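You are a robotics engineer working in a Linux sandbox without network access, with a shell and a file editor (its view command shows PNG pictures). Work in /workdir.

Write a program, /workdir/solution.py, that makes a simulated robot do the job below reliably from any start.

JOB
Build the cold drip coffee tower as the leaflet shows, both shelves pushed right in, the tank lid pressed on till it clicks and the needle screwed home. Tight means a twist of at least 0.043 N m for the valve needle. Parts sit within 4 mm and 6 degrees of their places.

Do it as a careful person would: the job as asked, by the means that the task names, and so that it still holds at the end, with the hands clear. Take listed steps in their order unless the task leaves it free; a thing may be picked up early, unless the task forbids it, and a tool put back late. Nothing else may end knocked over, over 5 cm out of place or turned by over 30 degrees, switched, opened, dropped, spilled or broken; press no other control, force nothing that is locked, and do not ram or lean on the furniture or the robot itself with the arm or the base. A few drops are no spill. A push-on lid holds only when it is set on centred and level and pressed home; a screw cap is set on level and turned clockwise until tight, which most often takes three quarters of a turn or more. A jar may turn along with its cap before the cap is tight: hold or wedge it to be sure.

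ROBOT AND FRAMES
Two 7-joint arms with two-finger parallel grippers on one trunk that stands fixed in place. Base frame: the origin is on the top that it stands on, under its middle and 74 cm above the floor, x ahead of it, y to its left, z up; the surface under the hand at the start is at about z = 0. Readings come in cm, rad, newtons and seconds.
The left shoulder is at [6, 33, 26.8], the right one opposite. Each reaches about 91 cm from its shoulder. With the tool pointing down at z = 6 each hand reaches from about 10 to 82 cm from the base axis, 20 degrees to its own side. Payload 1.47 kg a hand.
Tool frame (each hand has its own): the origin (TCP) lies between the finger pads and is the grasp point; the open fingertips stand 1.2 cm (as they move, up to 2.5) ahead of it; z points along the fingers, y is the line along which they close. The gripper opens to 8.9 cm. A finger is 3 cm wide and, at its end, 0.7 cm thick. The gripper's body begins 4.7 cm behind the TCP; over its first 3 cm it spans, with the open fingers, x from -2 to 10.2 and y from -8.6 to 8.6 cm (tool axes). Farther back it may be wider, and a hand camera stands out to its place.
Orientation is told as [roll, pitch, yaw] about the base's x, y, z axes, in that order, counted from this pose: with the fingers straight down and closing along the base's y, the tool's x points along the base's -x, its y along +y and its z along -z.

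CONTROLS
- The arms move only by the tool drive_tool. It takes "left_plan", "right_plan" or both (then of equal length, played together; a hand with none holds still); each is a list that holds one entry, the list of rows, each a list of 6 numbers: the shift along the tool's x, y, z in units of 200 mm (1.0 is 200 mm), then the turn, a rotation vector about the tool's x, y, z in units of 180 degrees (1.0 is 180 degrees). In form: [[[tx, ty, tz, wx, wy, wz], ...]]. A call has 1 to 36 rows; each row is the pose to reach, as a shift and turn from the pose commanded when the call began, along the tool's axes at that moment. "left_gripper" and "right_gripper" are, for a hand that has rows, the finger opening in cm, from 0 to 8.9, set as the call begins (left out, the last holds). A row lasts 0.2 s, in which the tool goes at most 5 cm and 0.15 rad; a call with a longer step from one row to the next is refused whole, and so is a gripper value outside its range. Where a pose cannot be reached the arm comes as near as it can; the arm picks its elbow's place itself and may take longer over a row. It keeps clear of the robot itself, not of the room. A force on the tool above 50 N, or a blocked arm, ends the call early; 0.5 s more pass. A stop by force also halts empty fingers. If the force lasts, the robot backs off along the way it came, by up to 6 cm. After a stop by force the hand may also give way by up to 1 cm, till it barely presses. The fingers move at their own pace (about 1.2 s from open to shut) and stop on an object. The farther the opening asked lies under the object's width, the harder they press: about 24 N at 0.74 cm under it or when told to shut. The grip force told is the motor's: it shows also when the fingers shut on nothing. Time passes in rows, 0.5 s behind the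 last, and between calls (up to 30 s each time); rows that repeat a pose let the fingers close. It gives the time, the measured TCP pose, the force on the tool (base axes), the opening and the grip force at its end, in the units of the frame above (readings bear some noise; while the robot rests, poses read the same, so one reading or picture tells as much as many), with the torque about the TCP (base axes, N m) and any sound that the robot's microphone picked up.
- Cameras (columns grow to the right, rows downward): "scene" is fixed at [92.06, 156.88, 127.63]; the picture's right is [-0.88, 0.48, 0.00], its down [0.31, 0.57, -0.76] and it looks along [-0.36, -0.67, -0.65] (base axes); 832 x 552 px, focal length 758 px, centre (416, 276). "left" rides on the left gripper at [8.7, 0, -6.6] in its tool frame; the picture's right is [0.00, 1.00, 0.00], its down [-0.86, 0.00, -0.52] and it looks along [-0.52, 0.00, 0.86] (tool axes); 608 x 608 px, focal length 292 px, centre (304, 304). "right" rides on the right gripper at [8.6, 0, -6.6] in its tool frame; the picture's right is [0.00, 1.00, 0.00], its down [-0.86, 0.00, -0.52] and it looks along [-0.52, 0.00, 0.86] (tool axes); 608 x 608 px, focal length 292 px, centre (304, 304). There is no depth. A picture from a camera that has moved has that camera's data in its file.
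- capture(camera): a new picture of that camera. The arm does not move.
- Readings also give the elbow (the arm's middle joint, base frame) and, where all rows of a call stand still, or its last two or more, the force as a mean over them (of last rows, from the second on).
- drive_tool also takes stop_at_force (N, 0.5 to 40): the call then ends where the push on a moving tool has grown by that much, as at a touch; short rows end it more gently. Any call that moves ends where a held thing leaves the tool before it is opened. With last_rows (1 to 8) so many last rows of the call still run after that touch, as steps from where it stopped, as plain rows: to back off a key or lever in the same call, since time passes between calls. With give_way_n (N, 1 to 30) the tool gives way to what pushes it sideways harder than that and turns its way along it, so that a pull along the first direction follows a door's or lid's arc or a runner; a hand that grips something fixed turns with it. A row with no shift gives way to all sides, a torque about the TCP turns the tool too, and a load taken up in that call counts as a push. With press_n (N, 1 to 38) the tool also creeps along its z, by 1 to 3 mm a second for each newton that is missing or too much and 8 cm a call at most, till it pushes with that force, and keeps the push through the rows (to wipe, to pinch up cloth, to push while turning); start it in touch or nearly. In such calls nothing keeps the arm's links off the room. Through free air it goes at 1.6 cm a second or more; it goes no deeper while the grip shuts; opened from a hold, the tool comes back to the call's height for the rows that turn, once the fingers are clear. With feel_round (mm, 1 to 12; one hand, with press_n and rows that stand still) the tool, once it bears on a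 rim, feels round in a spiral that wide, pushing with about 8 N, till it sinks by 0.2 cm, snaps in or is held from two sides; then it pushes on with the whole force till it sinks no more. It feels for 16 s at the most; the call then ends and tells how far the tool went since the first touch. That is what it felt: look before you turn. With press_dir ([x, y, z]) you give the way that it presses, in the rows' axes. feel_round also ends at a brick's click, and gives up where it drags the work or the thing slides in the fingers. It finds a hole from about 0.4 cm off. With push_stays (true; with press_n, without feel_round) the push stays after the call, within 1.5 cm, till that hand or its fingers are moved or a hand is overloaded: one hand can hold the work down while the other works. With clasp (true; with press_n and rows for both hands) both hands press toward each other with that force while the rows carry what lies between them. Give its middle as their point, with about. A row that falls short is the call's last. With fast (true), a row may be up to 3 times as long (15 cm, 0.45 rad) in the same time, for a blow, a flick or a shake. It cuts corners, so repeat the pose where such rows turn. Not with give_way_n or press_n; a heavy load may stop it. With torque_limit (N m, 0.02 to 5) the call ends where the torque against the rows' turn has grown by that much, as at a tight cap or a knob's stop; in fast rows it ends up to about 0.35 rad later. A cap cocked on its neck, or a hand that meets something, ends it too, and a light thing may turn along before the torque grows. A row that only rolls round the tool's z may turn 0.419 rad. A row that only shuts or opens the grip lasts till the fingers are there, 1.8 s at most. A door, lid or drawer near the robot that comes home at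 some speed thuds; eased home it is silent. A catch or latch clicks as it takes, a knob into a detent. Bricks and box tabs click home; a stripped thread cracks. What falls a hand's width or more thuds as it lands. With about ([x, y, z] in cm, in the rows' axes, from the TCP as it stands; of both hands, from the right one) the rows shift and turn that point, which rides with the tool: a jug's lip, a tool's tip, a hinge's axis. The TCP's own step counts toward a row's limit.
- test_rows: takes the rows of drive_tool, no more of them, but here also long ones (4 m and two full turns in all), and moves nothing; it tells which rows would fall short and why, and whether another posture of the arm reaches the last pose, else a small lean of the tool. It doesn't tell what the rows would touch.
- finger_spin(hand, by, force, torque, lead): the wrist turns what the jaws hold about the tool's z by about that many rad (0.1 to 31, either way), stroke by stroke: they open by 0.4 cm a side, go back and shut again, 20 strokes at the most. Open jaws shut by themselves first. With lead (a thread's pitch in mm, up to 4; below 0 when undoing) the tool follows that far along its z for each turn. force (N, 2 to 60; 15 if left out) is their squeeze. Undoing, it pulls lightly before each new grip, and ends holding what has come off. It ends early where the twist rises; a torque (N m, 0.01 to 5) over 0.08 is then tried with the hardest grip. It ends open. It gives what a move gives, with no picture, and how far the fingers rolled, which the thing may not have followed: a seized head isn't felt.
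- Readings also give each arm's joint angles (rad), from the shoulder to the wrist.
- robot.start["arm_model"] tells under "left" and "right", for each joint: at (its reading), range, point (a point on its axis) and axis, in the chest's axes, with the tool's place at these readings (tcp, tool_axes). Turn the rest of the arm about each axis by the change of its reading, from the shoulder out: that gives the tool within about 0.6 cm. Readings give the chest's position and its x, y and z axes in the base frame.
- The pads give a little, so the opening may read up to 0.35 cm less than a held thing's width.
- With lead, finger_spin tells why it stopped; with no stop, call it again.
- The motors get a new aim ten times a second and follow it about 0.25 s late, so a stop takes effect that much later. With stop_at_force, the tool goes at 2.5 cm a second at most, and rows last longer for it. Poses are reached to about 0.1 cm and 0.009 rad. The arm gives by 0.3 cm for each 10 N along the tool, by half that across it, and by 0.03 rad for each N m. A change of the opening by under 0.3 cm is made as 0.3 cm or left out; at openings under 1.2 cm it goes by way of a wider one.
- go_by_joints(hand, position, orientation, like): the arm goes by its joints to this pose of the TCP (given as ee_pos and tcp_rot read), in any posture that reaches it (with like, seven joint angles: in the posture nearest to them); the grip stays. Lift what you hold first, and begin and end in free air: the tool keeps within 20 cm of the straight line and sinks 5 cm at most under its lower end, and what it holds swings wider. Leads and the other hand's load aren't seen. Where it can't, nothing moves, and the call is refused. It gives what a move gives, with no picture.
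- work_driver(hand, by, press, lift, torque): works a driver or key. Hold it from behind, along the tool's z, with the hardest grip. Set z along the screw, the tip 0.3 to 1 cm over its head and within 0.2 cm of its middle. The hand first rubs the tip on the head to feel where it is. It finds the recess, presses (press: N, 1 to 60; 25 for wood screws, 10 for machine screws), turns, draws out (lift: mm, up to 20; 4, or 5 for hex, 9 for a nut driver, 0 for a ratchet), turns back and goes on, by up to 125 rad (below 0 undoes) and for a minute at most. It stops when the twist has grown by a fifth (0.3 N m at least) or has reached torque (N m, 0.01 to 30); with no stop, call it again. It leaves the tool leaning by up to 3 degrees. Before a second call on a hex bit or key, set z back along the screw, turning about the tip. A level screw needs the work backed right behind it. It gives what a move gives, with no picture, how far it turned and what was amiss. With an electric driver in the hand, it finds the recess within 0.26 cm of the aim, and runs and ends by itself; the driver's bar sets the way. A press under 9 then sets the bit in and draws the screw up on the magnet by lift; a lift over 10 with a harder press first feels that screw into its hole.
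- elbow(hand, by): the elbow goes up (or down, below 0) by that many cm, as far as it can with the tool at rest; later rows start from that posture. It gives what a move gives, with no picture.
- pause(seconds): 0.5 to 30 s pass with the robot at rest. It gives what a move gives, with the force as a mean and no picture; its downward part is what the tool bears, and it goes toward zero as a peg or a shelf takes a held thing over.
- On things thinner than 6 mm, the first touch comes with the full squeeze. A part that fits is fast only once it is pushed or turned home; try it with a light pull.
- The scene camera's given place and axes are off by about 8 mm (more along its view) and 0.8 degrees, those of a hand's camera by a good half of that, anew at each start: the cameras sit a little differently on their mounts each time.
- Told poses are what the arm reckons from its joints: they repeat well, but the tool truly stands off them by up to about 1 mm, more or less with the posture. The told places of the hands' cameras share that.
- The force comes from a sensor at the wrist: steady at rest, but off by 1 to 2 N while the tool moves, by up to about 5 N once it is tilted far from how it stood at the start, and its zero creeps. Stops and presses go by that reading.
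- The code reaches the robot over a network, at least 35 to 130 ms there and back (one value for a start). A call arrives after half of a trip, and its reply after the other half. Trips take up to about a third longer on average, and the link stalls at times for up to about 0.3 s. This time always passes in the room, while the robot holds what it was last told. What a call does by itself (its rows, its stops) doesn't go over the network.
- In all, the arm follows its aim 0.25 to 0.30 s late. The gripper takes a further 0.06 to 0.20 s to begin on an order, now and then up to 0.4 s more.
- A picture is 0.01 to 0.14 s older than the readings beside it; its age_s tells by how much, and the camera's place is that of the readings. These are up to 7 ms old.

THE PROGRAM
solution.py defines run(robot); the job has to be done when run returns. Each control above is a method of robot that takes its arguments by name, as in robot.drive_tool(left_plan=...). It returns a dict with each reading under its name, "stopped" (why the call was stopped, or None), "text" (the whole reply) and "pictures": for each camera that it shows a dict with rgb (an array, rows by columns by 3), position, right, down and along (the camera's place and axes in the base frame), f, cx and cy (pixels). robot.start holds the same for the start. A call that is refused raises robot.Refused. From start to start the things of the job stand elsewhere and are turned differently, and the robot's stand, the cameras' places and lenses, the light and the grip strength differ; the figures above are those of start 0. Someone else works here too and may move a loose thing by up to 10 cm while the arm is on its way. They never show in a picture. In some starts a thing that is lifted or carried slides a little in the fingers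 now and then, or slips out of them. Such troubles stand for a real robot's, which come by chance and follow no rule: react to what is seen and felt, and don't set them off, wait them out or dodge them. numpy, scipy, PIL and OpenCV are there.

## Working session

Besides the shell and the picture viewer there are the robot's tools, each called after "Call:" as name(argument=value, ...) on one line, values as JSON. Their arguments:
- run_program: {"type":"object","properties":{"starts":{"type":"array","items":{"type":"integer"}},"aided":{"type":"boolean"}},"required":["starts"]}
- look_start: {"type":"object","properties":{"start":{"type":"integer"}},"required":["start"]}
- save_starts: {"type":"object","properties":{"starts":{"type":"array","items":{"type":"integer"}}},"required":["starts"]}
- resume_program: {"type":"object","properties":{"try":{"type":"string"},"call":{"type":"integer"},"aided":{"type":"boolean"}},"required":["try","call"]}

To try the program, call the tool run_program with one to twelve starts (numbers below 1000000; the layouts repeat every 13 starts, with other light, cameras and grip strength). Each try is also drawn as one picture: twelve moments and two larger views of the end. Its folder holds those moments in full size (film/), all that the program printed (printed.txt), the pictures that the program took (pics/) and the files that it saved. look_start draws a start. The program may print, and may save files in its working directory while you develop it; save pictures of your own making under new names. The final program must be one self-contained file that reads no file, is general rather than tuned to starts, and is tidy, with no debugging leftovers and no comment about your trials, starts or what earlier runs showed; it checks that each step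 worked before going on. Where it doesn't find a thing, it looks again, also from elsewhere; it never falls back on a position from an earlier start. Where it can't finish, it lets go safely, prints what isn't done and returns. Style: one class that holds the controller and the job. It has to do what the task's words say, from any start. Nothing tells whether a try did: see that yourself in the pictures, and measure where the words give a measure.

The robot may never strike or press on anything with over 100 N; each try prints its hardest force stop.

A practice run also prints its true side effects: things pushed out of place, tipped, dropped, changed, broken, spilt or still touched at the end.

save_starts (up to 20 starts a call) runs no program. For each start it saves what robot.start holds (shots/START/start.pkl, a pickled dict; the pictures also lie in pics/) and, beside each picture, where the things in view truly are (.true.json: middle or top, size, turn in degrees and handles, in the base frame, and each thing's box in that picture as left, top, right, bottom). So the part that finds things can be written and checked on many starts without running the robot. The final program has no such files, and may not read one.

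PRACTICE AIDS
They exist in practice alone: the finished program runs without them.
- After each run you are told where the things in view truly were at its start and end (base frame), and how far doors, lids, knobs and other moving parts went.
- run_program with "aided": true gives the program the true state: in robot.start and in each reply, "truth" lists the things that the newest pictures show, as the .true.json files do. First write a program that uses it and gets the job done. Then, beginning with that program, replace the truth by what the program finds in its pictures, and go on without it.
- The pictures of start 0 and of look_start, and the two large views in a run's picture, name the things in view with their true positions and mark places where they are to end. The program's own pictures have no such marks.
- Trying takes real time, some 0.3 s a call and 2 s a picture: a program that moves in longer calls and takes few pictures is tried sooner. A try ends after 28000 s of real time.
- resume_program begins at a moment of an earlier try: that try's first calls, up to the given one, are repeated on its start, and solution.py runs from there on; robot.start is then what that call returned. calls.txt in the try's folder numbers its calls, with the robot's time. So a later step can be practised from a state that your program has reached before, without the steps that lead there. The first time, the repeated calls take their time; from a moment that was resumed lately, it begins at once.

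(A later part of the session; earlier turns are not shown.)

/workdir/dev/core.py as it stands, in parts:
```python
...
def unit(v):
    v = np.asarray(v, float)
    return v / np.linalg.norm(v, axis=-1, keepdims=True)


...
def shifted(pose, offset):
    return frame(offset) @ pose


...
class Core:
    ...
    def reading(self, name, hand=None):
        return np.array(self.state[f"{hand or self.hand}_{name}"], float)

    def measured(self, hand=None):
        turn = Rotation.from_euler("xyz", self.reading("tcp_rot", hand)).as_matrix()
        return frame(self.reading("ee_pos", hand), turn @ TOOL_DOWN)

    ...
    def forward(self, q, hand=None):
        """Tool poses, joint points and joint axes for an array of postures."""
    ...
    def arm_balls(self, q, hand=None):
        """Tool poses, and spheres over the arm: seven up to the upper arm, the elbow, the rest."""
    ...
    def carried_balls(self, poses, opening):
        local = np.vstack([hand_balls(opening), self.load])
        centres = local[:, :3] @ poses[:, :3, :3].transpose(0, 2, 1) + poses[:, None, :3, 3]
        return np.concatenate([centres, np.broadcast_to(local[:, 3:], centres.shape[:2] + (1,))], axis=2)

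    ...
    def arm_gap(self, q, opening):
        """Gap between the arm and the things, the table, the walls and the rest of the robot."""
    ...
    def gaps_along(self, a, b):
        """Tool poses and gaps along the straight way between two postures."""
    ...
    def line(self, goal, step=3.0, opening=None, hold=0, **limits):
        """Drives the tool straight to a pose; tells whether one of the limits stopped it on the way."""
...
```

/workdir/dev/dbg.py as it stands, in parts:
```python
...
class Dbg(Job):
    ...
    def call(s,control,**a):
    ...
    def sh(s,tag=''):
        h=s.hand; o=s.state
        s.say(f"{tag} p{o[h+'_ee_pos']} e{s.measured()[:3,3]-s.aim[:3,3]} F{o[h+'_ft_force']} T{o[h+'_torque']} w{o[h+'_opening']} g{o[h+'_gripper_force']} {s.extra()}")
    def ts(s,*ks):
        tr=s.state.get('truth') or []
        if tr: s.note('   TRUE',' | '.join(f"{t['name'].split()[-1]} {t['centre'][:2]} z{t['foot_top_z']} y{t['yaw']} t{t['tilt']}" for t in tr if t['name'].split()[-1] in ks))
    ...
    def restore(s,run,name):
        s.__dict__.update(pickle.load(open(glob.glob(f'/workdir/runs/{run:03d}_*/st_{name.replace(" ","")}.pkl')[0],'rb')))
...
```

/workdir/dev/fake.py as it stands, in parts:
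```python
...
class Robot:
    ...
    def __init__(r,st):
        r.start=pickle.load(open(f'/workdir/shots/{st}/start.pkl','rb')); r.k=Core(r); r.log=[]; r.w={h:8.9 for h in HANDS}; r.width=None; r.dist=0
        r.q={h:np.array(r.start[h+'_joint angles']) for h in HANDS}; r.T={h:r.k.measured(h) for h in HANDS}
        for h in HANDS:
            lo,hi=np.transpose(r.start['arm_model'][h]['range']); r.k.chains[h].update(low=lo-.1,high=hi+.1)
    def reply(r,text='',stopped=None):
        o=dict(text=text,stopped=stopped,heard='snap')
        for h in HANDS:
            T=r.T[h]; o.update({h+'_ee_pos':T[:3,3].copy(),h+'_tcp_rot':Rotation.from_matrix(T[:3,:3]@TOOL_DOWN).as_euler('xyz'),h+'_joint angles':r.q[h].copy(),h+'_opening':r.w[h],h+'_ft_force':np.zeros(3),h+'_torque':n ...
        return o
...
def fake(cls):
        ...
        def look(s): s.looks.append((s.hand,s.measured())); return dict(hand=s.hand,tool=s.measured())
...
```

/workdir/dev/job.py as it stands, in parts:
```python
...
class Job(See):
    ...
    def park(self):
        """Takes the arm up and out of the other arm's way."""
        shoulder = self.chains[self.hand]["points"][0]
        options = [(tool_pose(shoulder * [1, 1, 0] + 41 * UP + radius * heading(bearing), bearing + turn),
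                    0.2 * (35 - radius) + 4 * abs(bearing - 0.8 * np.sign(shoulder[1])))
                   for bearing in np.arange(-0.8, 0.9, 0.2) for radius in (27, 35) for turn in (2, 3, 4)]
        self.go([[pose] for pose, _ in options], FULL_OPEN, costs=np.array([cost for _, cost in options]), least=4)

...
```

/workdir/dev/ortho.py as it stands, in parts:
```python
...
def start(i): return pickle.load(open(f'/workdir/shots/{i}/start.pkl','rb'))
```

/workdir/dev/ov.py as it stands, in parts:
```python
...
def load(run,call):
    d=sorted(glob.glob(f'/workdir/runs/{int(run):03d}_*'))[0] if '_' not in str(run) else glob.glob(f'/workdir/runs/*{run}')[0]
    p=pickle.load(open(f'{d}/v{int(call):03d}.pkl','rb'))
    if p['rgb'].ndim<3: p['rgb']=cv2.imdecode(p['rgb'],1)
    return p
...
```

Call:
run_program(starts=[0,6,17,21], aided=true)

```text
start 0: the program ran to its end; ended at 422 s after 200 calls; force stops 0; side effects: none; picture: runs/038_start0/film.png
truly, at the start (base frame, cm): slate base middle [20.0, 25.8, 1.3], turned -92.0 degrees; slotted upright middle [28.9, 1.5, 12.8], turned 91.0 degrees; slotted shelf middle [48.6, 20.1, 0.5], turned -153.0 degrees; slotted upright middle [28.8, 7.0, 12.8], turned 91.0 degrees; slotted shelf middle [40.3, -15.5, 0.5], turned 134.0 degrees; coffee carafe middle [35.1, 24.4, 3.6], turned 93.0 degrees; funnel ring middle [33.9, 42.3, 0.9], turned -41.0 degrees; rubber collar middle [56.6, 40.7, 0.9], turned 6.0 degrees; brew glass middle [26.8, 70.4, 3.1], turned -81.0 degrees; coffee basket middle [30.4, 55.8, 2.0], turned 59.0 degrees; shower plate middle [43.4, 39.7, 1.2], turned -79.0 degrees; drip nozzle middle [46.0, 47.5, 1.2], turned 154.0 degrees; water tank middle [46.4, 72.7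, 3.6], turned 1.0 degrees; tank lid middle [49.7, 60.0, 0.8], turned -100.0 degrees; valve needle middle [11.7, 11.0, 0.8], turned -144.0 degrees; parts block middle [28.8, 7.0, 2.3], turned 91.0 degrees
truly, at the end (base frame, cm): slate base middle [25.9, 26.5, 1.3], turned -92.0 degrees; slotted upright middle [28.8, 1.5, 12.8], turned 91.0 degrees; slotted shelf middle [48.6, 20.1, 0.5], turned -153.0 degrees; slotted upright middle [28.8, 7.1, 12.8], turned 91.0 degrees; slotted shelf middle [40.3, -15.5, 0.5], turned 134.0 degrees; coffee carafe middle [26.0, 26.6, 4.4], turned 121.0 degrees; funnel ring middle [26.1, 26.6, 8.2], turned -104.0 degrees; rubber collar middle [56.6, 40.7, 0.9], turned 6.0 degrees; brew glass middle [26.8, 70.4, 3.1], turned -81.0 degrees; coffee basket middle [30.4, 55.8, 2.0], turned 59.0 degrees; shower plate middle [43.4, 39.7, 1.2], turned -79.0 degrees; drip nozzle middle [46.0, 47.5, 1.2], turned 154.0 degrees; water tank middle [46.4, 72.7, 3.6], turned 1.0 degrees; tank lid middle [49.7, 60.0, 0.8], turned -100.0 degrees; valve needle middle [11.7, 11.0, 0.8], turned -144.0 degrees; parts block middle [28.7, 7.0, 2.3], turned 91.0 degrees
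#148 first upright: no free way leads there
#148 first upright: no free way leads there
#168 first upright: no free way leads there
#168 first upright: no free way leads there
#188 first upright: no free way leads there
#188 first upright: no free way leads there
#200 GAVE UP the first upright is not in its place ['build', 'assemble', 'assemble']

start 6: the program ran to its end; ended at 766 s after 351 calls; force stops 0; side effects: none; picture: runs/038_start6/film.png
truly, at the start (base frame, cm): slate base middle [22.2, -23.7, 1.3], turned -84.0 degrees; slotted upright middle [28.3, 10.7, 12.8], turned -61.0 degrees; slotted shelf middle [4.4, -18.2, 0.5], turned -86.0 degrees; slotted upright middle [31.0, 5.9, 12.8], turned -61.0 degrees; coffee carafe middle [4.1, -58.2, 3.6], turned 19.0 degrees; funnel ring middle [38.8, -24.6, 0.9], turned 72.0 degrees; rubber collar middle [18.8, -39.2, 0.9], turned 96.0 degrees; brew glass middle [33.8, -58.9, 3.1], turned 10.0 degrees; coffee basket middle [37.0, -44.0, 2.0], turned 46.0 degrees; shower plate middle [0.0, -46.4, 1.2], turned -73.0 degrees; drip nozzle middle [16.5, -48.1, 1.2], turned 74.0 degrees; water tank middle [21.5, -63.1, 3.6], turned 31.0 degrees; tank lid middle [18.7, -73.5, 0.8], turned 151.0 degrees; valve needle middle [16.1, 4.0, 0.8], turned -83.0 degrees; parts block middle [31.0, 5.9, 2.3], turned -61.0 degrees
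truly, at the end (base frame, cm): slate base middle [27.0, -15.4, 1.3], turned -84.0 degrees; slotted upright middle [27.5, -20.6, 13.2], turned 96.0 degrees; slotted shelf middle [28.6, -15.2, 11.1], turned 96.0 degrees; slotted upright middle [26.5, -10.2, 13.2], turned 96.0 degrees; slotted shelf middle [11.3, 19.2, 0.5], turned -149.0 degrees; funnel ring middle [27.0, -15.5, 8.2], turned 137.0 degrees; shower plate middle [5.7, -44.3, 1.2], turned -72.0 degrees; drip nozzle middle [16.5, -48.1, 1.2], turned 74.0 degrees; water tank middle [21.5, -63.1, 3.6], turned 31.0 degrees; tank lid middle [18.7, -73.5, 0.8], turned 151.0 degrees; valve needle middle [16.1, 4.0, 0.8], turned -83.0 degrees
#299 CALL go_by_joints it found no way there; nothing moved
#313 CALL go_by_joints it found no way there; nothing moved
#315 CALL go_by_joints it found no way there; nothing moved
#317 CALL go_by_joints it found no way there; nothing moved
#320 CALL go_by_joints it found no way there; nothing moved
#341 CALL go_by_joints it found no way there; nothing moved
#345 !! drive_tool right hand out of reach, approached as far as the arm can: row 1 (row 1: the arm would meet the robot's body; short by 2.2 cm and 0.0 rad)
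#345 plate: the tool fell short of its pose 
#347 plate: no free way leads there
#347 plate: no free way leads there
#348 plate: no free way leads there
#349 plate: no free way leads there
#350 plate: no free way leads there
#351 plate: no free way leads there
#351 GAVE UP the plate is not in its place ['build', 'assemble', 'assemble']

start 17: the program ran to its end; ended at 640 s after 394 calls; force stops 0; side effects: none; picture: runs/038_start17/film.png
truly, at the start (base frame, cm): slate base middle [36.2, 22.2, 1.3], turned -105.0 degrees; slotted upright middle [20.9, -0.3, 12.8], turned 29.0 degrees; slotted shelf middle [46.8, -0.9, 0.5], turned 128.0 degrees; slotted upright middle [25.7, 2.4, 12.8], turned 29.0 degrees; slotted shelf middle [11.7, -18.4, 0.5], turned -84.0 degrees; coffee carafe middle [65.1, 24.2, 3.6], turned 122.0 degrees; funnel ring middle [60.4, 30.9, 0.9], turned 132.0 degrees; rubber collar middle [60.0, 16.5, 0.9], turned 101.0 degrees; brew glass middle [48.7, 37.1, 3.1], turned -32.0 degrees; coffee basket middle [51.5, 28.0, 2.0], turned 41.0 degrees; shower plate middle [55.1, 6.1, 1.2], turned -46.0 degrees; drip nozzle middle [72.7, 40.1, 1.2], turned -119.0 degrees; water tank middle [57.4, 42.7, 3.6], turned 177.0 degrees; tank lid middle [75.8, 29.8, 0.8], turned 19.0 degrees; valve needle middle [32.8, -11.1, 0.8], turned -137.0 degrees; parts block middle [25.7, 2.4, 2.3], turned 29.0 degrees
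truly, at the end (base frame, cm): slate base middle [36.2, 22.2, 1.3], turned -105.0 degrees; slotted upright middle [34.9, 17.1, 13.2], turned 75.0 degrees; slotted shelf middle [37.8, 21.7, 11.1], turned 75.0 degrees; slotted upright middle [37.6, 27.2, 13.2], turned 75.0 degrees; slotted shelf middle [38.0, 21.6, 22.7], turned 75.0 degrees; coffee carafe middle [36.1, 22.3, 4.4], turned 107.0 degrees; drip nozzle middle [36.5, 22.0, 23.2], turned 166.0 degrees; water tank middle [36.6, 22.0, 26.8], turned 162.0 degrees; tank lid middle [36.5, 22.0, 30.7], turned 5.0 degrees; valve needle middle [32.8, -11.1, 0.8], turned -137.0 degrees; parts block middle [25.7, 2.4, 2.3], turned 29.0 degrees
#269 upper shelf: it needs another grip
#269 upper shelf: it needs another grip
#361 !! drive_tool heard: snap
#374 lid: it did not click
#384 lid: it did not click
#394 lid: it did not click
#394 GAVE UP the work on the lid failed ['build', 'persist']

start 21: the program ran to its end; ended at 611 s after 382 calls; force stops 0; side effects: none; picture: runs/038_start21/film.png
truly, at the start (base frame, cm): slate base middle [38.4, 19.3, 1.3], turned 42.0 degrees; slotted upright middle [8.7, 7.5, 12.8], turned 10.0 degrees; slotted shelf middle [44.6, -0.9, 0.5], turned -136.0 degrees; slotted upright middle [14.1, 8.4, 12.8], turned 10.0 degrees; slotted shelf middle [28.1, -10.1, 0.5], turned 118.0 degrees; coffee carafe middle [75.9, 27.0, 3.6], turned 174.0 degrees; funnel ring middle [53.3, 15.1, 0.9], turned 168.0 degrees; rubber collar middle [45.6, 47.3, 0.9], turned 12.0 degrees; brew glass middle [62.7, 17.8, 3.1], turned -140.0 degrees; coffee basket middle [63.3, 38.8, 2.0], turned 169.0 degrees; shower plate middle [72.7, 47.2, 1.2], turned 43.0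 degrees; drip nozzle middle [63.3, 54.8, 1.2], turned -154.0 degrees; water tank middle [52.7, 36.8, 3.6], turned -149.0 degrees; tank lid middle [82.2, 39.4, 0.8], turned 154.0 degrees; valve needle middle [36.8, 35.4, 0.8], turned -25.0 degrees; leaflet middle [33.8, 58.3, 13.3], turned 44.0 degrees
truly, at the end (base frame, cm): slate base middle [38.4, 19.3, 1.3], turned 42.0 degrees; slotted upright middle [34.6, 15.8, 13.2], turned 42.0 degrees; slotted shelf middle [39.8, 17.8, 22.7], turned 42.0 degrees; slotted upright middle [42.3, 22.8, 13.2], turned 42.0 degrees; slotted shelf middle [39.5, 18.1, 11.1], turned 42.0 degrees; coffee carafe middle [38.3, 19.3, 4.4], turned 156.0 degrees; rubber collar middle [38.4, 19.3, 11.7], turned -126.0 degrees; drip nozzle middle [38.7, 19.1, 23.2], turned 68.0 degrees; water tank middle [38.7, 19.0, 26.8], turned -168.0 degrees; tank lid middle [38.7, 19.0, 30.7], turned 16.0 degrees; valve needle middle [36.8, 35.4, 0.8], turned -25.0 degrees; parts block middle [14.1, 8.5, 2.3], turned 10.0 degrees
#356 !! drive_tool heard: snap / stopped in row 9 (left hand): FORCE's line, as far along as the tool got
#362 lid: it did not click
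#372 lid: it did not click
#382 lid: it did not click
#382 GAVE UP the work on the lid failed ['build', 'persist']
```

```bash
cd /workdir; grep -vE "search|TRUE" runs/038_start0/log.txt | cut -c1-170 | head -60
```

```text
#24 calibrated 0.99 [19.95 25.79 0.00 y-91.9 t0.0] [ 8.68  0.19 -6.  ]
#28 site [34.95 27.29  0.  ] ['carafe']
#32 refit carafe 0.94 [ 0.13 -0.02  0.  ] [35.15 24.35 0.00 y0.0 t0.0]
#35 refit carafe 0.57 [-0.03 -0.02  0.  ] [35.12 24.33 0.00 y0.0 t0.0]
#36 grip carafe 5.7 24.0 [ 0.05 -0.02 -0.03]
#46 refit base 0.82 [-0.06 -0.04  0.  ] [19.89 25.75 0.00 y-92.1 t0.0]
#49 drag 0.09 0.00 [-7.4 -2.1  4.3]
#50 drag 0.18 0.09 [-0.1 -0.3  0.5]
#53 refit base 0.74 [0.59 0.06 0.  ] [21.02 25.87 0.00 y-92.5 t0.0]
#53 site [34.52 27.37  0.  ] []
#56 refit base 0.78 [-0.06  0.01  0.  ] [20.96 25.88 0.00 y-92.0 t0.0]
#59 drag 0.10 0.00 [-7.6 -1.6  4.7]
#60 drag 0.20 0.09 [-10.3  -1.5   4.1]
#61 drag 0.30 0.18 [ 0.   0.1 -0.2]
#64 refit base 0.41 [0.44 0.08 0.  ] [23.24 26.17 0.00 y-92.0 t0.0]
#64 site [34.06 27.66  0.  ] []
#67 refit base 0.76 [-0.02 -0.03  0.  ] [23.54 26.14 0.00 y-92.1 t0.0]
#70 drag 0.12 0.00 [-8.1 -3.9  4.6]
#71 drag 0.25 0.09 [-15.6  -1.7  14.4]
#72 drag 0.38 0.38 [-0.5 -0.2 -0.3]
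#75 refit base 0.80 [0.49 0.11 0.  ] [25.86 26.51 0.00 y-92.8 t0.0]
#86 calibrated 0.93 [25.93 26.55 0.00 y86.9 t0.0] [ 8.56  0.18 -6.16]
#86 SAVED carafe 166.20
#90 refit carafe 0.96 [-0.04 -0.01  0.  ] [45.41 2.78 0.00 y0.0 t0.0]
#93 refit carafe 0.69 [-0.06 -0.07  0.  ] [45.35 2.71 0.00 y0.0 t0.0]
#94 grip carafe 5.81 23.7 [ 0.05  0.05 -0.03]
#98 hold carafe 0.68 [-0.   -0.06 -0.  ] [ 0.36 -0.01  0.  ]
#98 hold carafe 0.78 [ 0.04 -0.07 -0.03] [ 0.35 -0.2   0.  ]
#98    belief [28.56 21.13 5.64 y26.8 t0.5]
#98 refit base 0.94 [ 0.02 -0.    0.  ] [25.95 26.55 0.00 y86.9 t0.0]
#105 lowered (0, 0) 1.60 [ 0.1  0.3 -1. ]
#108 lowered (1, 0) 1.67 [ 0.2 -0.3 -0.7]
#111 lowered (-1, 0) -0.01 [0.3 0.5 0.1]
#115 refit carafe 0.94 [ 0.06 -0.02  0.01] [26.01 26.53 0.83 y26.9 t0.0]
#115 SAVED ring 214.70
#118 refit ring 0.79 [-0.01 -0.07  0.  ] [33.85 42.22 0.00 y0.0 t0.0]
#121 refit ring 0.70 [-0.01 -0.08  0.  ] [33.84 42.14 0.00 y0.0 t0.0]
#122 grip ring 5.81 23.9 [ 0.06  0.04 -0.06]
#127 hold ring 0.60 [-0.03 -0.05 -0.  ] [ 0.21 -0.03  0.  ]
#127 hold ring 0.60 [-0.02 -0.06  0.02] [ 0.18 -0.72  0.01]
#127    belief [25.60 20.51 11.07 y-63.3 t0.2]
#127 refit carafe 0.94 [-0.02  0.01  0.  ] [25.99 26.54 0.83 y26.9 t0.0]
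#134 lowered (0, 0) 0.06 [0.1 0.6 0. ]
#138 refit ring 0.67 [0.06 0.15 0.15] [26.06 26.69 7.38 y-63.1 t0.0]
#138 SAVED first upright 246.80
#143 refit first upright 0.81 [-0.14  0.02  0.  ] [28.64 7.03 0.60 y90.1 t0.0]
#146 grip first upright 1.18 23.6 [ 0.02  0.03 -0.03]
#148 first upright: no free way leads there
#148 first upright: no free way leads there
#150 hold first upright 0.83 [-0.06 -0.07 -0.  ] [-0.38  0.42 -0.48]
#150 hold first upright 0.79 [-0.07 -0.07  0.  ] [-0.37  1.1  -0.45]
#150    belief [28.87 6.90 7.59 y91.6 t0.6]
#150 refit block 0.83 [-0.02 -0.05  0.  ] [28.76 6.95 0.00 y90.9 t0.0]
#157 lowered (0, 0) 0.03 [-0.2  0.7  0.3]
#160 refit first upright 0.81 [-0.04  0.09 -0.02] [28.72 7.04 0.58 y89.4 t0.0]
#163 refit first upright 0.82 [-0.01  0.01  0.  ] [28.72 7.05 0.58 y89.2 t0.0]
#166 grip first upright 1.18 23.7 [-0.03  0.01 -0.03]
#168 first upright: no free way leads there
#168 first upright: no free way leads there
#170 hold first upright 0.83 [-0.06 -0.07 -0.  ] [-0.36  0.31 -0.44]
```

```bash
cd /workdir; grep -E "TRUE|refit|lowered|slid|!!" runs/038_start21/log.txt | cut -c1-170 | tail -32; echo; grep -E "TRUE|refit|lowered|slid|!!" runs/038_start17/log.txt | cut -c1-170 | tail -32; sed -n 355,366p runs/038_start17/calls.txt
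```

```text
#252 lowered (0, 0) 0.09 [0.  0.2 0.2]
#256    TRUE plate [38.5, 19.5] z[17.5, 19.8] y-10.0 t0
#256 refit plate 0.95 [0.02 0.09 0.04] [38.51 19.64 17.43 y-47.7 t0.0]
#262 refit upper shelf 0.95 [-0.02 -0.09  0.  ] [45.72 -2.07 0.00 y-135.4 t0.0]
#265 refit upper shelf 0.65 [-0.04  0.09  0.  ] [45.68 -1.98 0.00 y-135.3 t0.0]
#273    TRUE shelf [45.4, 11.5] z[22.2, 23.3] y42.0 t0 | shelf [39.5, 18.2] z[10.6, 11.6] y42.0 t0
#281    TRUE shelf [39.2, 18.3] z[22.3, 23.3] y43.0 t0 | shelf [39.3, 18.3] z[10.6, 11.7] y43.0 t1
#281 slid 0 [-0.06  0.18 22.27] [ 0.13 -1.2   0.7 ]
#284    TRUE shelf [39.5, 18.0] z[22.2, 23.2] y42.0 t0 | shelf [39.4, 18.2] z[10.6, 11.6] y42.0 t0
#284 refit upper shelf 0.94 [ 0.1  -0.06 -0.02] [38.43 19.33 22.15 y41.9 t0.0]
#287 refit nozzle 0.65 [ 0.13 -0.02  0.  ] [63.24 54.82 0.00 y0.0 t0.0]
#290 refit nozzle 0.52 [ 0.08 -0.01  0.  ] [63.32 54.81 0.00 y0.0 t0.0]
#296    TRUE nozzle [42.9, 23.4] z[28.4, 30.8] y68.0 t0
#296 refit upper shelf 0.93 [ 0.05 -0.04  0.  ] [38.48 19.29 22.15 y41.9 t0.0]
#303 lowered (0, 0) 0.11 [-0.3  0.6 -2.4]
#307    TRUE nozzle [38.5, 19.3] z[22.1, 24.4] y68.0 t0
#307 refit nozzle 0.75 [ 0.09  0.09 -0.14] [38.57 19.38 21.86 y-137.6 t0.0]
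#310 refit tank 0.86 [ 0.02 -0.    0.  ] [52.71 36.89 0.00 y0.0 t0.0]
#313 refit tank 0.55 [-0.04 -0.08  0.  ] [52.67 36.81 0.00 y0.0 t0.0]
#319    TRUE tank [43.1, 23.4] z[28.4, 35.5] y-167.0 t0
#319 refit nozzle 0.79 [-0.  0.  0.] [38.57 19.38 21.86 y-137.6 t0.0]
#326 lowered (0, 0) 0.24 [-0.5  0.6  0.7]
#330    TRUE tank [38.6, 19.3] z[23.3, 30.4] y-167.0 t0
#330 refit tank 0.80 [ 0.02 -0.01  0.18] [38.59 19.37 23.24 y-17.6 t0.0]
#333 refit lid 0.89 [ 0.22 -0.05  0.  ] [82.24 39.49 0.00 y0.0 t0.0]
#336 refit lid 0.57 [ 0.01 -0.02  0.  ] [82.25 39.47 0.00 y0.0 t0.0]
#341    TRUE lid [43.2, 23.5] z[32.5, 34.9] y17.0 t6
#341 refit tank 0.84 [-0.03 -0.03  0.  ] [38.57 19.34 23.24 y-17.6 t0.0]
#348 lowered (0, 0) 0.28 [0.4 0.2 1.5]
#352    TRUE lid [38.6, 19.3] z[29.9, 31.5] y17.0 t0
#352 refit lid 0.86 [0.01 0.   0.2 ] [38.58 19.35 29.84 y-137.7 t0.0]
#356 !! drive_tool heard: snap / stopped in row 9 (left hand): FORCE's line, as far along as the tool got

#260 refit plate 0.98 [0.02 0.07 0.01] [36.25 22.13 17.59 y15.0 t0.0]
#263 refit upper shelf 0.92 [ 0.01 -0.03  0.  ] [13.28 -18.24 0.00 y-84.1 t0.0]
#266 refit upper shelf 0.61 [ 0.07 -0.02  0.  ] [13.35 -18.26 0.00 y-84.2 t0.0]
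#277 refit upper shelf 0.96 [ 0.04 -0.05  0.  ] [46.73 1.13 0.00 y-60.0 t0.0]
#280 refit upper shelf 0.86 [0.09 0.02 0.  ] [46.82 1.16 0.00 y-60.2 t0.0]
#286    TRUE shelf [37.7, 21.7] z[10.6, 11.6] y75.0 t0 | shelf [46.5, 19.5] z[22.2, 23.3] y75.0 t0
#294    TRUE shelf [37.6, 21.8] z[10.6, 11.7] y74.0 t1 | shelf [37.6, 21.8] z[22.2, 23.3] y75.0 t0
#294 slid 0 [ 0.01  0.25 22.26] [-1.26 -0.33 -2.8 ]
#297    TRUE shelf [37.7, 21.7] z[10.6, 11.6] y75.0 t0 | shelf [37.7, 21.7] z[22.2, 23.2] y75.0 t0
#297 refit upper shelf 0.90 [-0.14  0.03  0.  ] [36.04 22.20 22.17 y74.9 t0.0]
#300 refit nozzle 0.79 [-0.    0.02  0.  ] [72.73 40.14 0.00 y0.0 t0.0]
#303 refit nozzle 0.55 [-0.06  0.04  0.  ] [72.67 40.18 0.00 y0.0 t0.0]
#308    TRUE nozzle [37.6, 27.9] z[28.3, 30.6] y166.0 t0
#308 refit upper shelf 0.86 [0.12 0.01 0.  ] [36.16 22.21 22.17 y74.9 t0.0]
#315 lowered (0, 0) 0.06 [-0.7 -1.1 -2.4]
#319    TRUE nozzle [36.2, 22.1] z[22.1, 24.4] y166.0 t0
#319 refit nozzle 0.61 [ 0.06 -0.02  0.02] [36.23 22.20 22.04 y-75.1 t0.0]
#322 refit tank 0.82 [0.03 0.02 0.  ] [57.37 42.71 0.00 y0.0 t0.0]
#325 refit tank 0.60 [0.03 0.06 0.  ] [57.39 42.76 0.00 y0.0 t0.0]
#331    TRUE tank [37.8, 27.9] z[28.4, 35.5] y162.0 t0
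#331 refit nozzle 0.62 [-0.    0.02  0.  ] [36.23 22.21 22.04 y-75.1 t0.0]
#338 lowered (0, 0) 0.03 [-0.4 -1.1 -0.1]
#342    TRUE tank [36.2, 22.1] z[23.3, 30.4] y162.0 t0
#342 refit tank 0.72 [ 0.03 -0.11  0.11] [36.25 22.11 23.35 y-14.6 t0.0]
#345 refit lid 0.87 [-0.02  0.03  0.  ] [75.80 29.87 0.00 y0.0 t0.0]
#348 refit lid 0.76 [ 0.   -0.02  0.  ] [75.81 29.84 0.00 y0.0 t0.0]
#353    TRUE lid [37.8, 27.8] z[33.5, 35.1] y4.0 t0
#353 refit tank 0.74 [-0.04  0.01  0.  ] [36.21 22.12 23.35 y-14.6 t0.0]
#360 lowered (0, 0) 0.15 [-0.4 -0.8  0.3]
#361 !! drive_tool heard: snap
#364    TRUE lid [36.2, 22.0] z[29.9, 31.5] y5.0 t0
#364 refit lid 0.85 [-0.   -0.07  0.18] [36.21 22.04 29.94 y-14.7 t0.0]
355 585.8 s drive_tool
356 587.4 s drive_tool
357 588.6 s drive_tool
358 589.8 s drive_tool
359 590.6 s drive_tool
360 593.8 s drive_tool
361 595.0 s drive_tool
362 596.0 s drive_tool
363 597.4 s drive_tool
364 597.5 s capture
365 599.6 s drive_tool
366 601.1 s go_by_joints
```

```bash
cd /workdir; grep -E "hold lid|belief" runs/038_start21/log.txt | tail -3 | cut -c1-170; grep -vE "^#[0-9]{1,2} " runs/038_start6/log.txt | cut -c1-190 | awk -F'[# ]' '$2>=282'; grep -E "drag|site|GO off" runs/038_start6/log.txt | cut -c1-200 | head -20
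```

```text
#341 hold lid 0.40 [0.14 0.   0.  ] [0. 0. 0.]
#341 hold lid 0.81 [-0.06 -0.01  0.47] [ 0.05 -5.01  0.01]
#341    belief [43.19 23.56 32.83 y-137.5 t5.0]
#284    TRUE basket [26.4, -9.5] z[28.4, 32.5] y112.0 t0
#284 hold basket 0.60 [0.   0.01 0.  ] [-0.04  0.01  0.  ]
#284 hold basket 0.62 [-0.06  0.01  0.04] [-0.01 -1.12  0.  ]
#284    belief [26.42 -9.60 28.43 y66.2 t0.2]
#284 refit glass 0.94 [ 0.03 -0.01  0.  ] [27.12 -15.56 11.03 y-113.8 t0.0]
#292 lowered (0, 0) -0.05 [-0.7  0.   0.9]
#296    TRUE basket [27.1, -15.4] z[14.1, 18.1] y112.0 t0
#296 refit basket 0.89 [ 0.08  0.09 -0.06] [27.20 -15.47 14.06 y66.1 t0.0]
#296 SAVED plate 562.60
#299 CALL go_by_joints it found no way there; nothing moved
#299    from [-0.12 -0.26 -0.44  1.95 -0.22  1.22  0.82] to [-0.83 -0.53  0.07  2.56 -1.69  0.19  2.14]
#304 refit plate 0.83 [0.02 0.05 0.  ] [0.03 -46.30 0.00 y0.0 t0.0]
#307 refit plate 0.15 [-0.12  0.01  0.  ] [-0.08 -46.28 0.00 y0.0 t0.0]
#308 search plate 0.72 [5.70 -44.17 0.00 y0.0 t0.0]
#313 CALL go_by_joints it found no way there; nothing moved
#313    from [-0.86 -0.36 -0.26  2.74  1.36 -0.07 -0.17] to [-0.89 -0.42 -0.24  2.82  2.88 -0.91 -0.4 ]
#315 CALL go_by_joints it found no way there; nothing moved
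#315    from [-0.85 -0.4  -0.27  2.79  2.11 -0.5  -0.27] to [-0.89 -0.42 -0.24  2.82  2.88 -0.91 -0.4 ]
#317 CALL go_by_joints it found no way there; nothing moved
#317    from [-0.85 -0.41 -0.27  2.81  2.49 -0.71 -0.32] to [-0.89 -0.42 -0.24  2.82  2.88 -0.91 -0.4 ]
#320 CALL go_by_joints it found no way there; nothing moved
#320    from [-1.23 -0.34 -0.36  2.63  2.79 -0.96 -0.82] to [-1.13 -0.4  -0.06  2.82  2.95 -0.89 -0.53]
#324 refit plate 0.92 [ 0.04 -0.06  0.  ] [5.74 -44.23 0.00 y0.0 t0.0]
#327 refit plate 0.80 [-0.02 -0.03  0.  ] [5.71 -44.25 0.00 y0.0 t0.0]
#327 missed plate [ 0.2   0.04 -0.37] 3.47
#332 refit plate 0.94 [-0.02  0.04  0.  ] [5.70 -44.22 0.00 y0.0 t0.0]
#335 refit plate 0.88 [ 0.01 -0.08  0.  ] [5.71 -44.29 0.00 y0.0 t0.0]
#335 missed plate [ 0.18  0.11 -0.34] 3.47
#341 CALL go_by_joints it found no way there; nothing moved
#341    from [-1.1  -0.37 -0.37  2.65  2.95 -0.87  2.61] to [-1.21 -0.62 -0.23  2.89  2.97 -0.86  2.91]
#344 refit plate 0.90 [-0.03  0.08  0.  ] [5.68 -44.22 0.00 y0.0 t0.0]
#345 !! drive_tool right hand out of reach, approached as far as the arm can: row 1 (row 1: the arm would meet the robot's body; short by 2.2 cm and 0.0 rad)
#345 plate: the tool fell short of its pose 
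#347 plate: no free way leads there
#347 plate: no free way leads there
#348 plate: no free way leads there
#349 plate: no free way leads there
#350 plate: no free way leads there
#351 plate: no free way leads there
#351 GAVE UP the plate is not in its place ['build', 'assemble', 'assemble']
#29 site [ 28.22 -14.7    0.  ] []
#36 drag 0.11 0.00 [-2.1 -7.1  3.5]
#37 drag 0.22 0.07 [ -6.5 -10.6   8.4]
#38 drag 0.33 0.24 [-4.3 -5.4  4.6]
#39 drag 0.44 0.33 [ 0.  -0.1  0.1]
#42 site [ 28.53 -14.72   0.  ] []
#48 drag 0.17 0.00 [-5.4 -7.6  5. ]
#49 drag 0.33 0.10 [-3.9 -4.2  3. ]
#50 drag 0.50 0.16 [-7.  -9.   8.2]
#51 drag 0.67 0.32 [-5.8 -7.5  2.9]
#52 drag 0.83 0.38 [-0.5  0.2 -0.2]
#55 site [ 27.11 -15.     0.  ] []
#61 drag 0.50 0.00 [-0.2 -0.6 -0.3]
#62 drag 1.00 0.00 [ 0.  -9.1  2.9]
```

View /workdir/runs/038_start6/film.png

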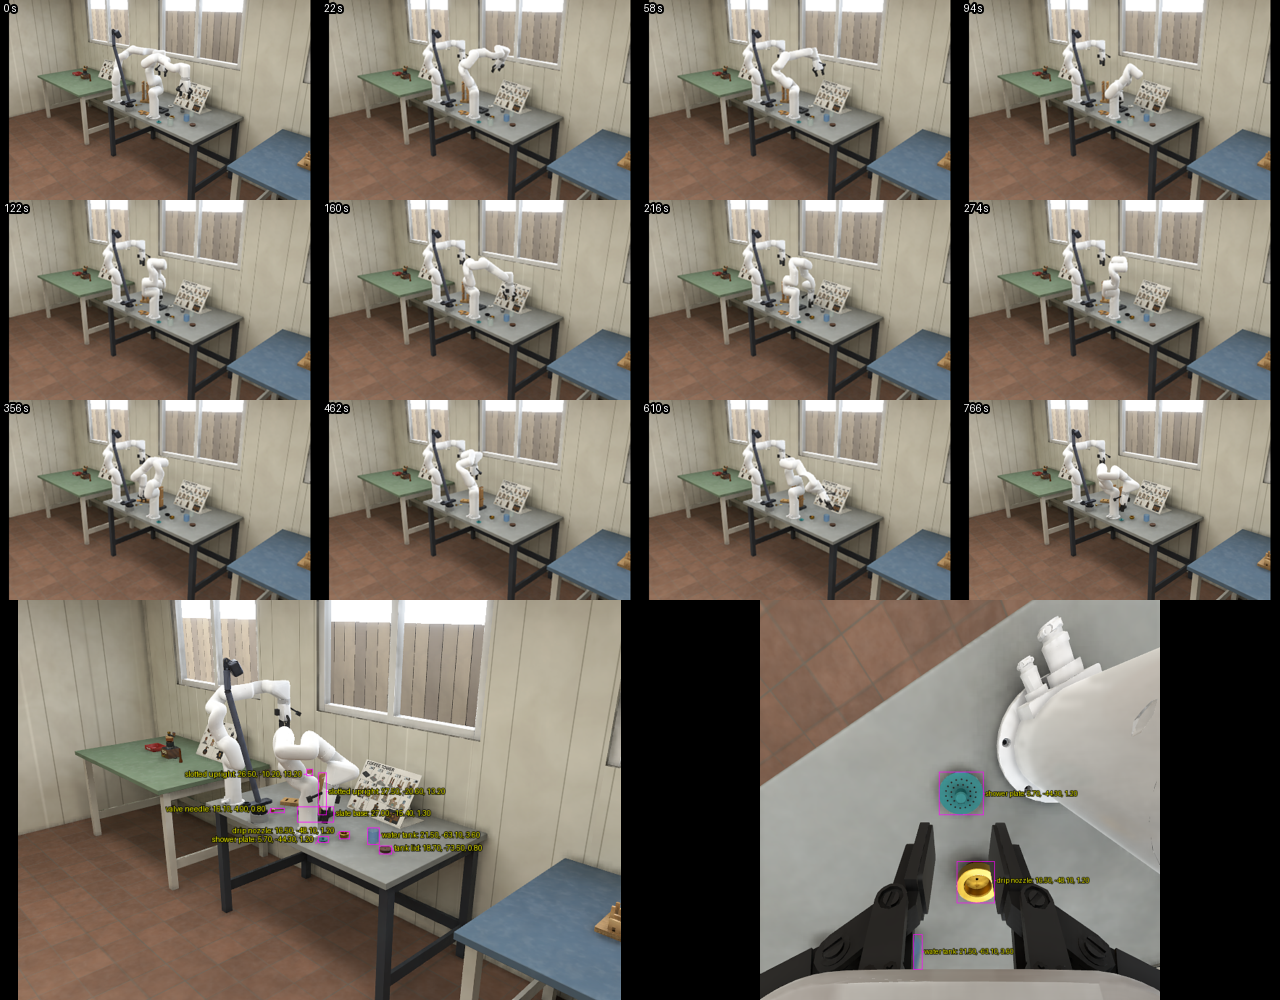

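```bash
cd /workdir; cat > /tmp/q.py <<'E'
import sys; sys.path.insert(0,'/workdir/dev')
from ov import *
import re
np.set_printoptions(precision=2,suppress=True,linewidth=200)
class R6(R):
    def __init__(r): r.start=pickle.load(open('/workdir/shots/6/start.pkl','rb'))
s=Job(R6()); s.__dict__.update(pickle.load(open('/workdir/runs/038_start6/st_plate.pkl','rb')))
s.state['left_joint angles']=np.array([0.8,-0.3,0,1.8,0,1.5,0]); s.state['right_opening']=3.5
def show(tag,q):
    q=np.array(q)[None]; s.arm_gap(q,3.5); poses,arm=s.arm_balls(q); outer=np.concatenate([arm[:,12:],s.carried_balls(poses,3.5)],axis=1)[0]
    d=np.linalg.norm(outer[:,None,:3]-arm[0,None,:8,:3],axis=-1)-outer[:,None,3]-arm[0,None,:8,3]; i,j=np.unravel_index(d.argmin(),d.shape)
    print(tag,q[0],s.why[:5,0],'pair',i,j,'tcp',poses[0,:3,3])
L=open('/workdir/runs/038_start6/log.txt').read()
for a,b in re.findall(r'from \[(.*?)\] to \[(.*?)\]',L):
    a,b=[np.array(x.split(),float) for x in (a,b)]
    show('from',a); show(' mid',(a+b)/2); show('  to',b)
for c in (304,307,324,327,332,335,344):
    show(c,load('038_start6',c)['q'])
import glob
print(sorted(glob.glob('/workdir/runs/038_start6/v3*')))
E
python3 /tmp/q.py
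```

```text
from [-0.12 -0.26 -0.44  1.95 -0.22  1.22  0.82] [12.39 34.56 23.89 40.09 17.63] pair 0 7 tcp [ 42.24 -61.65  36.67]
 mid [-0.47 -0.4  -0.18  2.25 -0.95  0.7   1.48] [10.16 33.92 21.02 37.84 15.65] pair 0 7 tcp [ 40.11 -70.39  40.2 ]
  to [-0.83 -0.53  0.07  2.56 -1.69  0.19  2.14] [ 8.82 33.04 16.83 34.32 12.49] pair 0 6 tcp [ 41.67 -63.33  34.69]
from [-0.86 -0.36 -0.26  2.74  1.36 -0.07 -0.17] [ 8.76 27.12 19.89 41.69 10.2 ] pair 0 6 tcp [ 17.24 -74.15  19.3 ]
 mid [-0.88 -0.39 -0.25  2.78  2.12 -0.49 -0.29] [ 8.73 25.16 19.26 40.73  9.59] pair 0 6 tcp [  5.54 -64.64  14.62]
  to [-0.89 -0.42 -0.24  2.82  2.88 -0.91 -0.4 ] [ 8.71 25.48 18.64 34.54  1.85] pair 16 2 tcp [  6.28 -44.61  12.53]
from [-0.85 -0.4  -0.27  2.79  2.11 -0.5  -0.27] [ 8.78 25.09 19.14 40.49  9.46] pair 0 6 tcp [  5.47 -64.36  14.51]
 mid [-0.87 -0.41 -0.26  2.8   2.5  -0.71 -0.34] [ 8.74 24.75 18.89 40.1   7.97] pair 4 3 tcp [  3.85 -54.89  12.44]
  to [-0.89 -0.42 -0.24  2.82  2.88 -0.91 -0.4 ] [ 8.71 25.48 18.64 34.54  1.85] pair 16 2 tcp [  6.28 -44.61  12.53]
from [-0.85 -0.41 -0.27  2.81  2.49 -0.71 -0.32] [ 8.78 24.63 18.95 40.08  7.86] pair 4 3 tcp [  3.81 -54.66  12.29]
 mid [-0.87 -0.41 -0.26  2.81  2.69 -0.81 -0.36] [ 8.74 24.91 18.79 37.89  4.92] pair 16 2 tcp [  4.54 -49.58  12.08]
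  to [-0.89 -0.42 -0.24  2.82  2.88 -0.91 -0.4 ] [ 8.71 25.48 18.64 34.54  1.85] pair 16 2 tcp [  6.28 -44.61  12.53]
from [-1.23 -0.34 -0.36  2.63  2.79 -0.96 -0.82] [ 8.87 28.56 19.99 39.3   6.38] pair 16 2 tcp [ -1.23 -49.62  15.6 ]
 mid [-1.18 -0.37 -0.21  2.72  2.87 -0.93 -0.68] [ 8.77 26.97 19.33 37.29  3.6 ] pair 16 2 tcp [  3.15 -47.45  14.  ]
  to [-1.13 -0.4  -0.06  2.82  2.95 -0.89 -0.53] [ 8.69 25.29 18.7  34.37  1.59] pair 16 2 tcp [  6.03 -44.38  12.37]
from [-1.1  -0.37 -0.37  2.65  2.95 -0.87  2.61] [ 8.66 27.71 19.33 41.57  7.88] pair 29 2 tcp [  5.25 -50.79  14.42]
 mid [-1.16 -0.49 -0.3   2.77  2.96 -0.86  2.76] [ 8.72 26.97 16.79 38.09  4.47] pair 39 3 tcp [  5.69 -47.5   13.67]
  to [-1.21 -0.62 -0.23  2.89  2.97 -0.86  2.91] [ 8.83 25.84 13.69 34.66  1.3 ] pair 39 3 tcp [  5.77 -44.41  12.54]
304 [-2.45 -0.48  0.31  2.79 -2.94 -0.82  1.88] [14.31 25.82 22.13 36.42  3.28] pair 31 4 tcp [  0.09 -46.23  12.53]
307 [-2.49 -0.14  0.42  2.86 -2.99 -0.41  1.97] [14.94 16.84 25.08 34.99  2.53] pair 4 4 tcp [ -0.02 -46.36   3.54]
324 [-1.27 -0.17  0.23  2.72  2.94 -0.95 -0.38] [ 8.97 24.21 23.6  35.54  3.01] pair 12 1 tcp [  6.53 -44.61  12.38]
327 [-1.21  0.16  0.24  2.75  2.79 -0.64 -0.11] [ 8.82 15.57 28.75 34.25  2.58] pair 12 0 tcp [  6.5  -44.69   3.74]
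332 [-0.94 -0.17 -0.08  2.72  2.9  -0.96 -0.31] [ 8.65 24.24 23.74 35.68  3.12] pair 16 2 tcp [  6.53 -44.76  12.39]
335 [-0.91  0.15 -0.07  2.75  2.86 -0.62 -0.2 ] [ 8.68 15.59 28.35 34.2   2.56] pair 12 0 tcp [  6.56 -44.67   3.74]
344 [-0.85 -0.43 -0.28  2.82  2.86 -0.92 -0.38] [ 8.78 25.44 18.64 34.46  1.75] pair 16 2 tcp [  6.14 -44.53  12.49]
['/workdir/runs/038_start6/v304.pkl', '/workdir/runs/038_start6/v307.pkl', '/workdir/runs/038_start6/v324.pkl', '/workdir/runs/038_start6/v327.pkl', '/workdir/runs/038_start6/v332.pkl', '/workdir/runs/038_start6/v335.pkl', '/workdir/runs/038_start6/v344.pkl']
```

```bash
cd /workdir; sed -n 343,352p runs/038_start6/calls.txt; cat > /tmp/q.py <<'E'
import sys; sys.path.insert(0,'/workdir/dev')
from ov import *
np.set_printoptions(precision=2,suppress=True,linewidth=200)
for c in (347,348,349,350,351):
    try: p=load('038_start6',c); print(c,p['q'],p['tool'][:3,3],p['opening'])
    except Exception as e: pass
from fake import *
F=fake(Job); s=F(6); s.now=''
p=load('038_start6',344)
s.__dict__.update(pickle.load(open('/workdir/runs/038_start6/st_plate.pkl','rb'))); s.things=dict(p['things'])
r=s.robot; r.q['right']=p['q'].copy(); r.T['right']=p['tool']; r.q['left']=np.array([0.8,-0.3,0,1.8,0,1.5,0]); r.T['left']=s.forward(r.q['left'],'left')[0][0]
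s.state.update(r.reply()); s.aims['right']=p['tool']
fw=Job.find_way
def f(self,a,b,sw):
    w=fw(self,a,b,sw); print('way',a,b,sw,self.gaps_along(a,a)[2][0],self.gaps_along(b,b)[2][0],w and len(w)); return w
Job.find_way=f
try: s.park()
except RuntimeError as e: print(e)
print(s.chains['right']['low'],s.chains['right']['high'],r.start['arm_model']['right']['range'])
E
OMP_NUM_THREADS=1 python3 /tmp/q.py
```

```text
343 718.6 s drive_tool
344 742.3 s drive_tool
345 766.3 s drive_tool
way [-0.85 -0.43 -0.28  2.82  2.86 -0.92 -0.38] [-0.81 -0.39  0.01  1.9   0.    1.63 -0.86] 1.9 2.090639765948551 4.965877829364031 3
[-3.   -1.2  -2.    0.3  -3.05 -1.66 -3.05] [3.   1.9  2.   3.16 3.05 3.   3.05] [[-3.05433, 3.05433], [-2.02458, 2.05949], [-3.05433, 3.05433], [-0.05236, 3.15905], [-3.05433, 3.05433], [-1.65806, 3.10669], [-3.05433, 3.05433]]
```

```bash
cd /workdir; cat > solution.py <<'E'
import sys
sys.path.insert(0,'/workdir/dev')
from dbg import *
def run(robot):
    s=Dbg(robot); s.loud=True
    if abs(s.state['time']-700)<100:
        s.restore(38,'x') if 0 else None
        pickle.dump({k:v for k,v in s.state.items() if k!='pictures'},open('state.pkl','wb'))
        print(s.reading('joint angles','right'),s.reading('joint angles','left'),s.reading('ee_pos','right'),s.reading('opening','right'))
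        return
    p=pickle.load(open('/workdir/runs/038_start0/v046.pkl','rb'))
    s.hand='left'; s.mounts['left']=p['mount']; s.things=dict(p['things'])
    s.sh('in')
    toward=unit([15,1.5,0]); R=s.aim[:3,:3]
    for k in range(3):
        R=s.aim[:3,:3]
        rows=[list(np.r_[R.T@toward*d/20,0,0,0]) for d in np.arange(1,21)*0.25]
        s.call('drive_tool',left_plan=[rows],press_n=3,press_dir=list(R.T@-UP)); s.aims['left']=s.measured(); s.sh(f'k{k}'); print(s.state['text'][-300:])
    s.line(shifted(s.aim,-1.5*toward),step=.5); s.line(shifted(s.aim,9*UP))
    s.look(); s.ts('base')
E
```

```text
(no output)
```

Call:
resume_program(try="038_start0", call=48, aided=true)

```text
start 0: the program ran to its end; ended at 123 s after 6 calls; force stops 0; side effects: none; picture: runs/039_start0/film.png
truly, at the start (base frame, cm): slate base middle [20.0, 25.8, 1.3], turned -92.0 degrees; slotted upright middle [28.9, 1.5, 12.8], turned 91.0 degrees; slotted shelf middle [48.6, 20.1, 0.5], turned -153.0 degrees; slotted upright middle [28.8, 7.0, 12.8], turned 91.0 degrees; slotted shelf middle [40.3, -15.5, 0.5], turned 134.0 degrees; coffee carafe middle [35.1, 24.4, 3.6], turned 93.0 degrees; funnel ring middle [33.9, 42.3, 0.9], turned -41.0 degrees; rubber collar middle [56.6, 40.7, 0.9], turned 6.0 degrees; brew glass middle [26.8, 70.4, 3.1], turned -81.0 degrees; coffee basket middle [30.4, 55.8, 2.0], turned 59.0 degrees; shower plate middle [43.4, 39.7, 1.2], turned -79.0 degrees; drip nozzle middle [46.0, 47.5, 1.2], turned 154.0 degrees; water tank middle [46.4, 72.7, 3.6], turned 1.0 degrees; tank lid middle [49.7, 60.0, 0.8], turned -100.0 degrees; valve needle middle [11.7, 11.0, 0.8], turned -144.0 degrees; parts block middle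 [28.8, 7.0, 2.3], turned 91.0 degrees
truly, at the end (base frame, cm): slate base middle [27.3, 26.5, 1.3], turned -91.0 degrees; slotted upright middle [28.9, 1.5, 12.8], turned 91.0 degrees; slotted shelf middle [48.6, 20.1, 0.5], turned -153.0 degrees; slotted upright middle [28.8, 7.0, 12.8], turned 91.0 degrees; slotted shelf middle [40.3, -15.5, 0.5], turned 134.0 degrees; coffee carafe middle [45.5, 2.8, 3.6], turned 94.0 degrees; funnel ring middle [33.9, 42.3, 0.9], turned -41.0 degrees; rubber collar middle [56.6, 40.7, 0.9], turned 6.0 degrees; brew glass middle [26.8, 70.4, 3.1], turned -81.0 degrees; coffee basket middle [30.4, 55.8, 2.0], turned 59.0 degrees; shower plate middle [43.4, 39.7, 1.2], turned -79.0 degrees; drip nozzle middle [46.0, 47.5, 1.2], turned 154.0 degrees; water tank middle [46.4, 72.7, 3.6], turned 1.0 degrees; tank lid middle [49.7, 60.0, 0.8], turned -100.0 degrees; valve needle middle [11.7, 11.0, 0.8], turned -144.0 degrees; parts block middle [28.8, 7.0, 2.3], turned 91.0 degrees
#0 in p[20.67, 25.89, 3.94] e[0. 0. 0.] F[0.3, 0.1, -0.5] T[-0.02, 0.06, 0.02] w0.0 g19.4 
#1 k0 p[25.17, 26.31, 4.65] e[0. 0. 0.] F[-10.2, -0.5, 6.3] T[-0.07, 0.26, -0.01] w0.0 g18.2 
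ht_gripper_force: 0.0
right_joint angles: [0.347, -0.394, 0.042, 1.904, 0.012, 1.63, -0.871]
right_elbow: [-0.09, -34.99, 55.9]
left joints allow a turn about the tool's z of: [1.047, -5.934]
chest position: [-0.01, -0.01, 26.81]
chest axes: [[1.0, 0.0, 0.0], [0.0, 1.0, 0.0001], [0.0, -0.0001, 1.0]]
#2 k1 p[30.6, 26.9, 5.48] e[0. 0. 0.] F[0.5, 0.3, -0.2] T[-0.05, 0.07, 0.03] w0.0 g19.7 
.88
right_gripper_force: 0.1
right_joint angles: [0.347, -0.394, 0.042, 1.904, 0.012, 1.63, -0.871]
right_elbow: [-0.09, -34.99, 55.9]
left joints allow a turn about the tool's z of: [1.047, -5.934]
chest position: [-0.01, -0.01, 26.81]
chest axes: [[1.0, 0.0, 0.0], [0.0, 1.0, 0.0], [0.0, 0.0, 1.0]]
#3 k2 p[35.61, 27.38, 4.54] e[0. 0. 0.] F[0.3, 0.3, 0.0] T[-0.05, 0.04, 0.03] w0.0 g19.1 
.88
right_gripper_force: 0.0
right_joint angles: [0.347, -0.394, 0.042, 1.904, 0.012, 1.63, -0.871]
right_elbow: [-0.09, -34.99, 55.9]
left joints allow a turn about the tool's z of: [0.873, -5.934]
chest position: [-0.01, -0.01, 26.81]
chest axes: [[1.0, 0.0, 0.0], [0.0, 1.0, 0.0], [0.0, 0.0, 1.0]]
#6    TRUE base [27.3, 26.5] z[0.0, 2.6] y-91.0 t0
```

Call:
resume_program(try="038_start6", call=342, aided=true)

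```text
start 6: the program ran to its end; ended at 693 s after 0 calls; force stops 0; side effects: none; picture: runs/040_start6/film.png
truly, at the start (base frame, cm): slate base middle [22.2, -23.7, 1.3], turned -84.0 degrees; slotted upright middle [28.3, 10.7, 12.8], turned -61.0 degrees; slotted shelf middle [4.4, -18.2, 0.5], turned -86.0 degrees; slotted upright middle [31.0, 5.9, 12.8], turned -61.0 degrees; coffee carafe middle [4.1, -58.2, 3.6], turned 19.0 degrees; funnel ring middle [38.8, -24.6, 0.9], turned 72.0 degrees; rubber collar middle [18.8, -39.2, 0.9], turned 96.0 degrees; brew glass middle [33.8, -58.9, 3.1], turned 10.0 degrees; coffee basket middle [37.0, -44.0, 2.0], turned 46.0 degrees; shower plate middle [0.0, -46.4, 1.2], turned -73.0 degrees; drip nozzle middle [16.5, -48.1, 1.2], turned 74.0 degrees; water tank middle [21.5, -63.1, 3.6], turned 31.0 degrees; tank lid middle [18.7, -73.5, 0.8], turned 151.0 degrees; valve needle middle [16.1, 4.0, 0.8], turned -83.0 degrees; parts block middle [31.0, 5.9, 2.3], turned -61.0 degrees
truly, at the end (base frame, cm): slate base middle [27.0, -15.4, 1.3], turned -84.0 degrees; slotted upright middle [27.5, -20.6, 13.2], turned 96.0 degrees; slotted upright middle [26.5, -10.2, 13.2], turned 96.0 degrees; funnel ring middle [27.0, -15.5, 8.2], turned 137.0 degrees; shower plate middle [5.7, -44.3, 1.2], turned -72.0 degrees; drip nozzle middle [16.5, -48.1, 1.2], turned 74.0 degrees; water tank middle [21.5, -63.1, 3.6], turned 31.0 degrees; tank lid middle [18.7, -73.5, 0.8], turned 151.0 degrees; valve needle middle [16.1, 4.0, 0.8], turned -83.0 degrees
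[-0.13 -0.67 -0.77  2.88  2.58 -1.08  0.14] [ 0.19 -0.39  0.01  1.9   0.    1.63 -0.15] [  6.12 -44.51  12.55] 3.47
```

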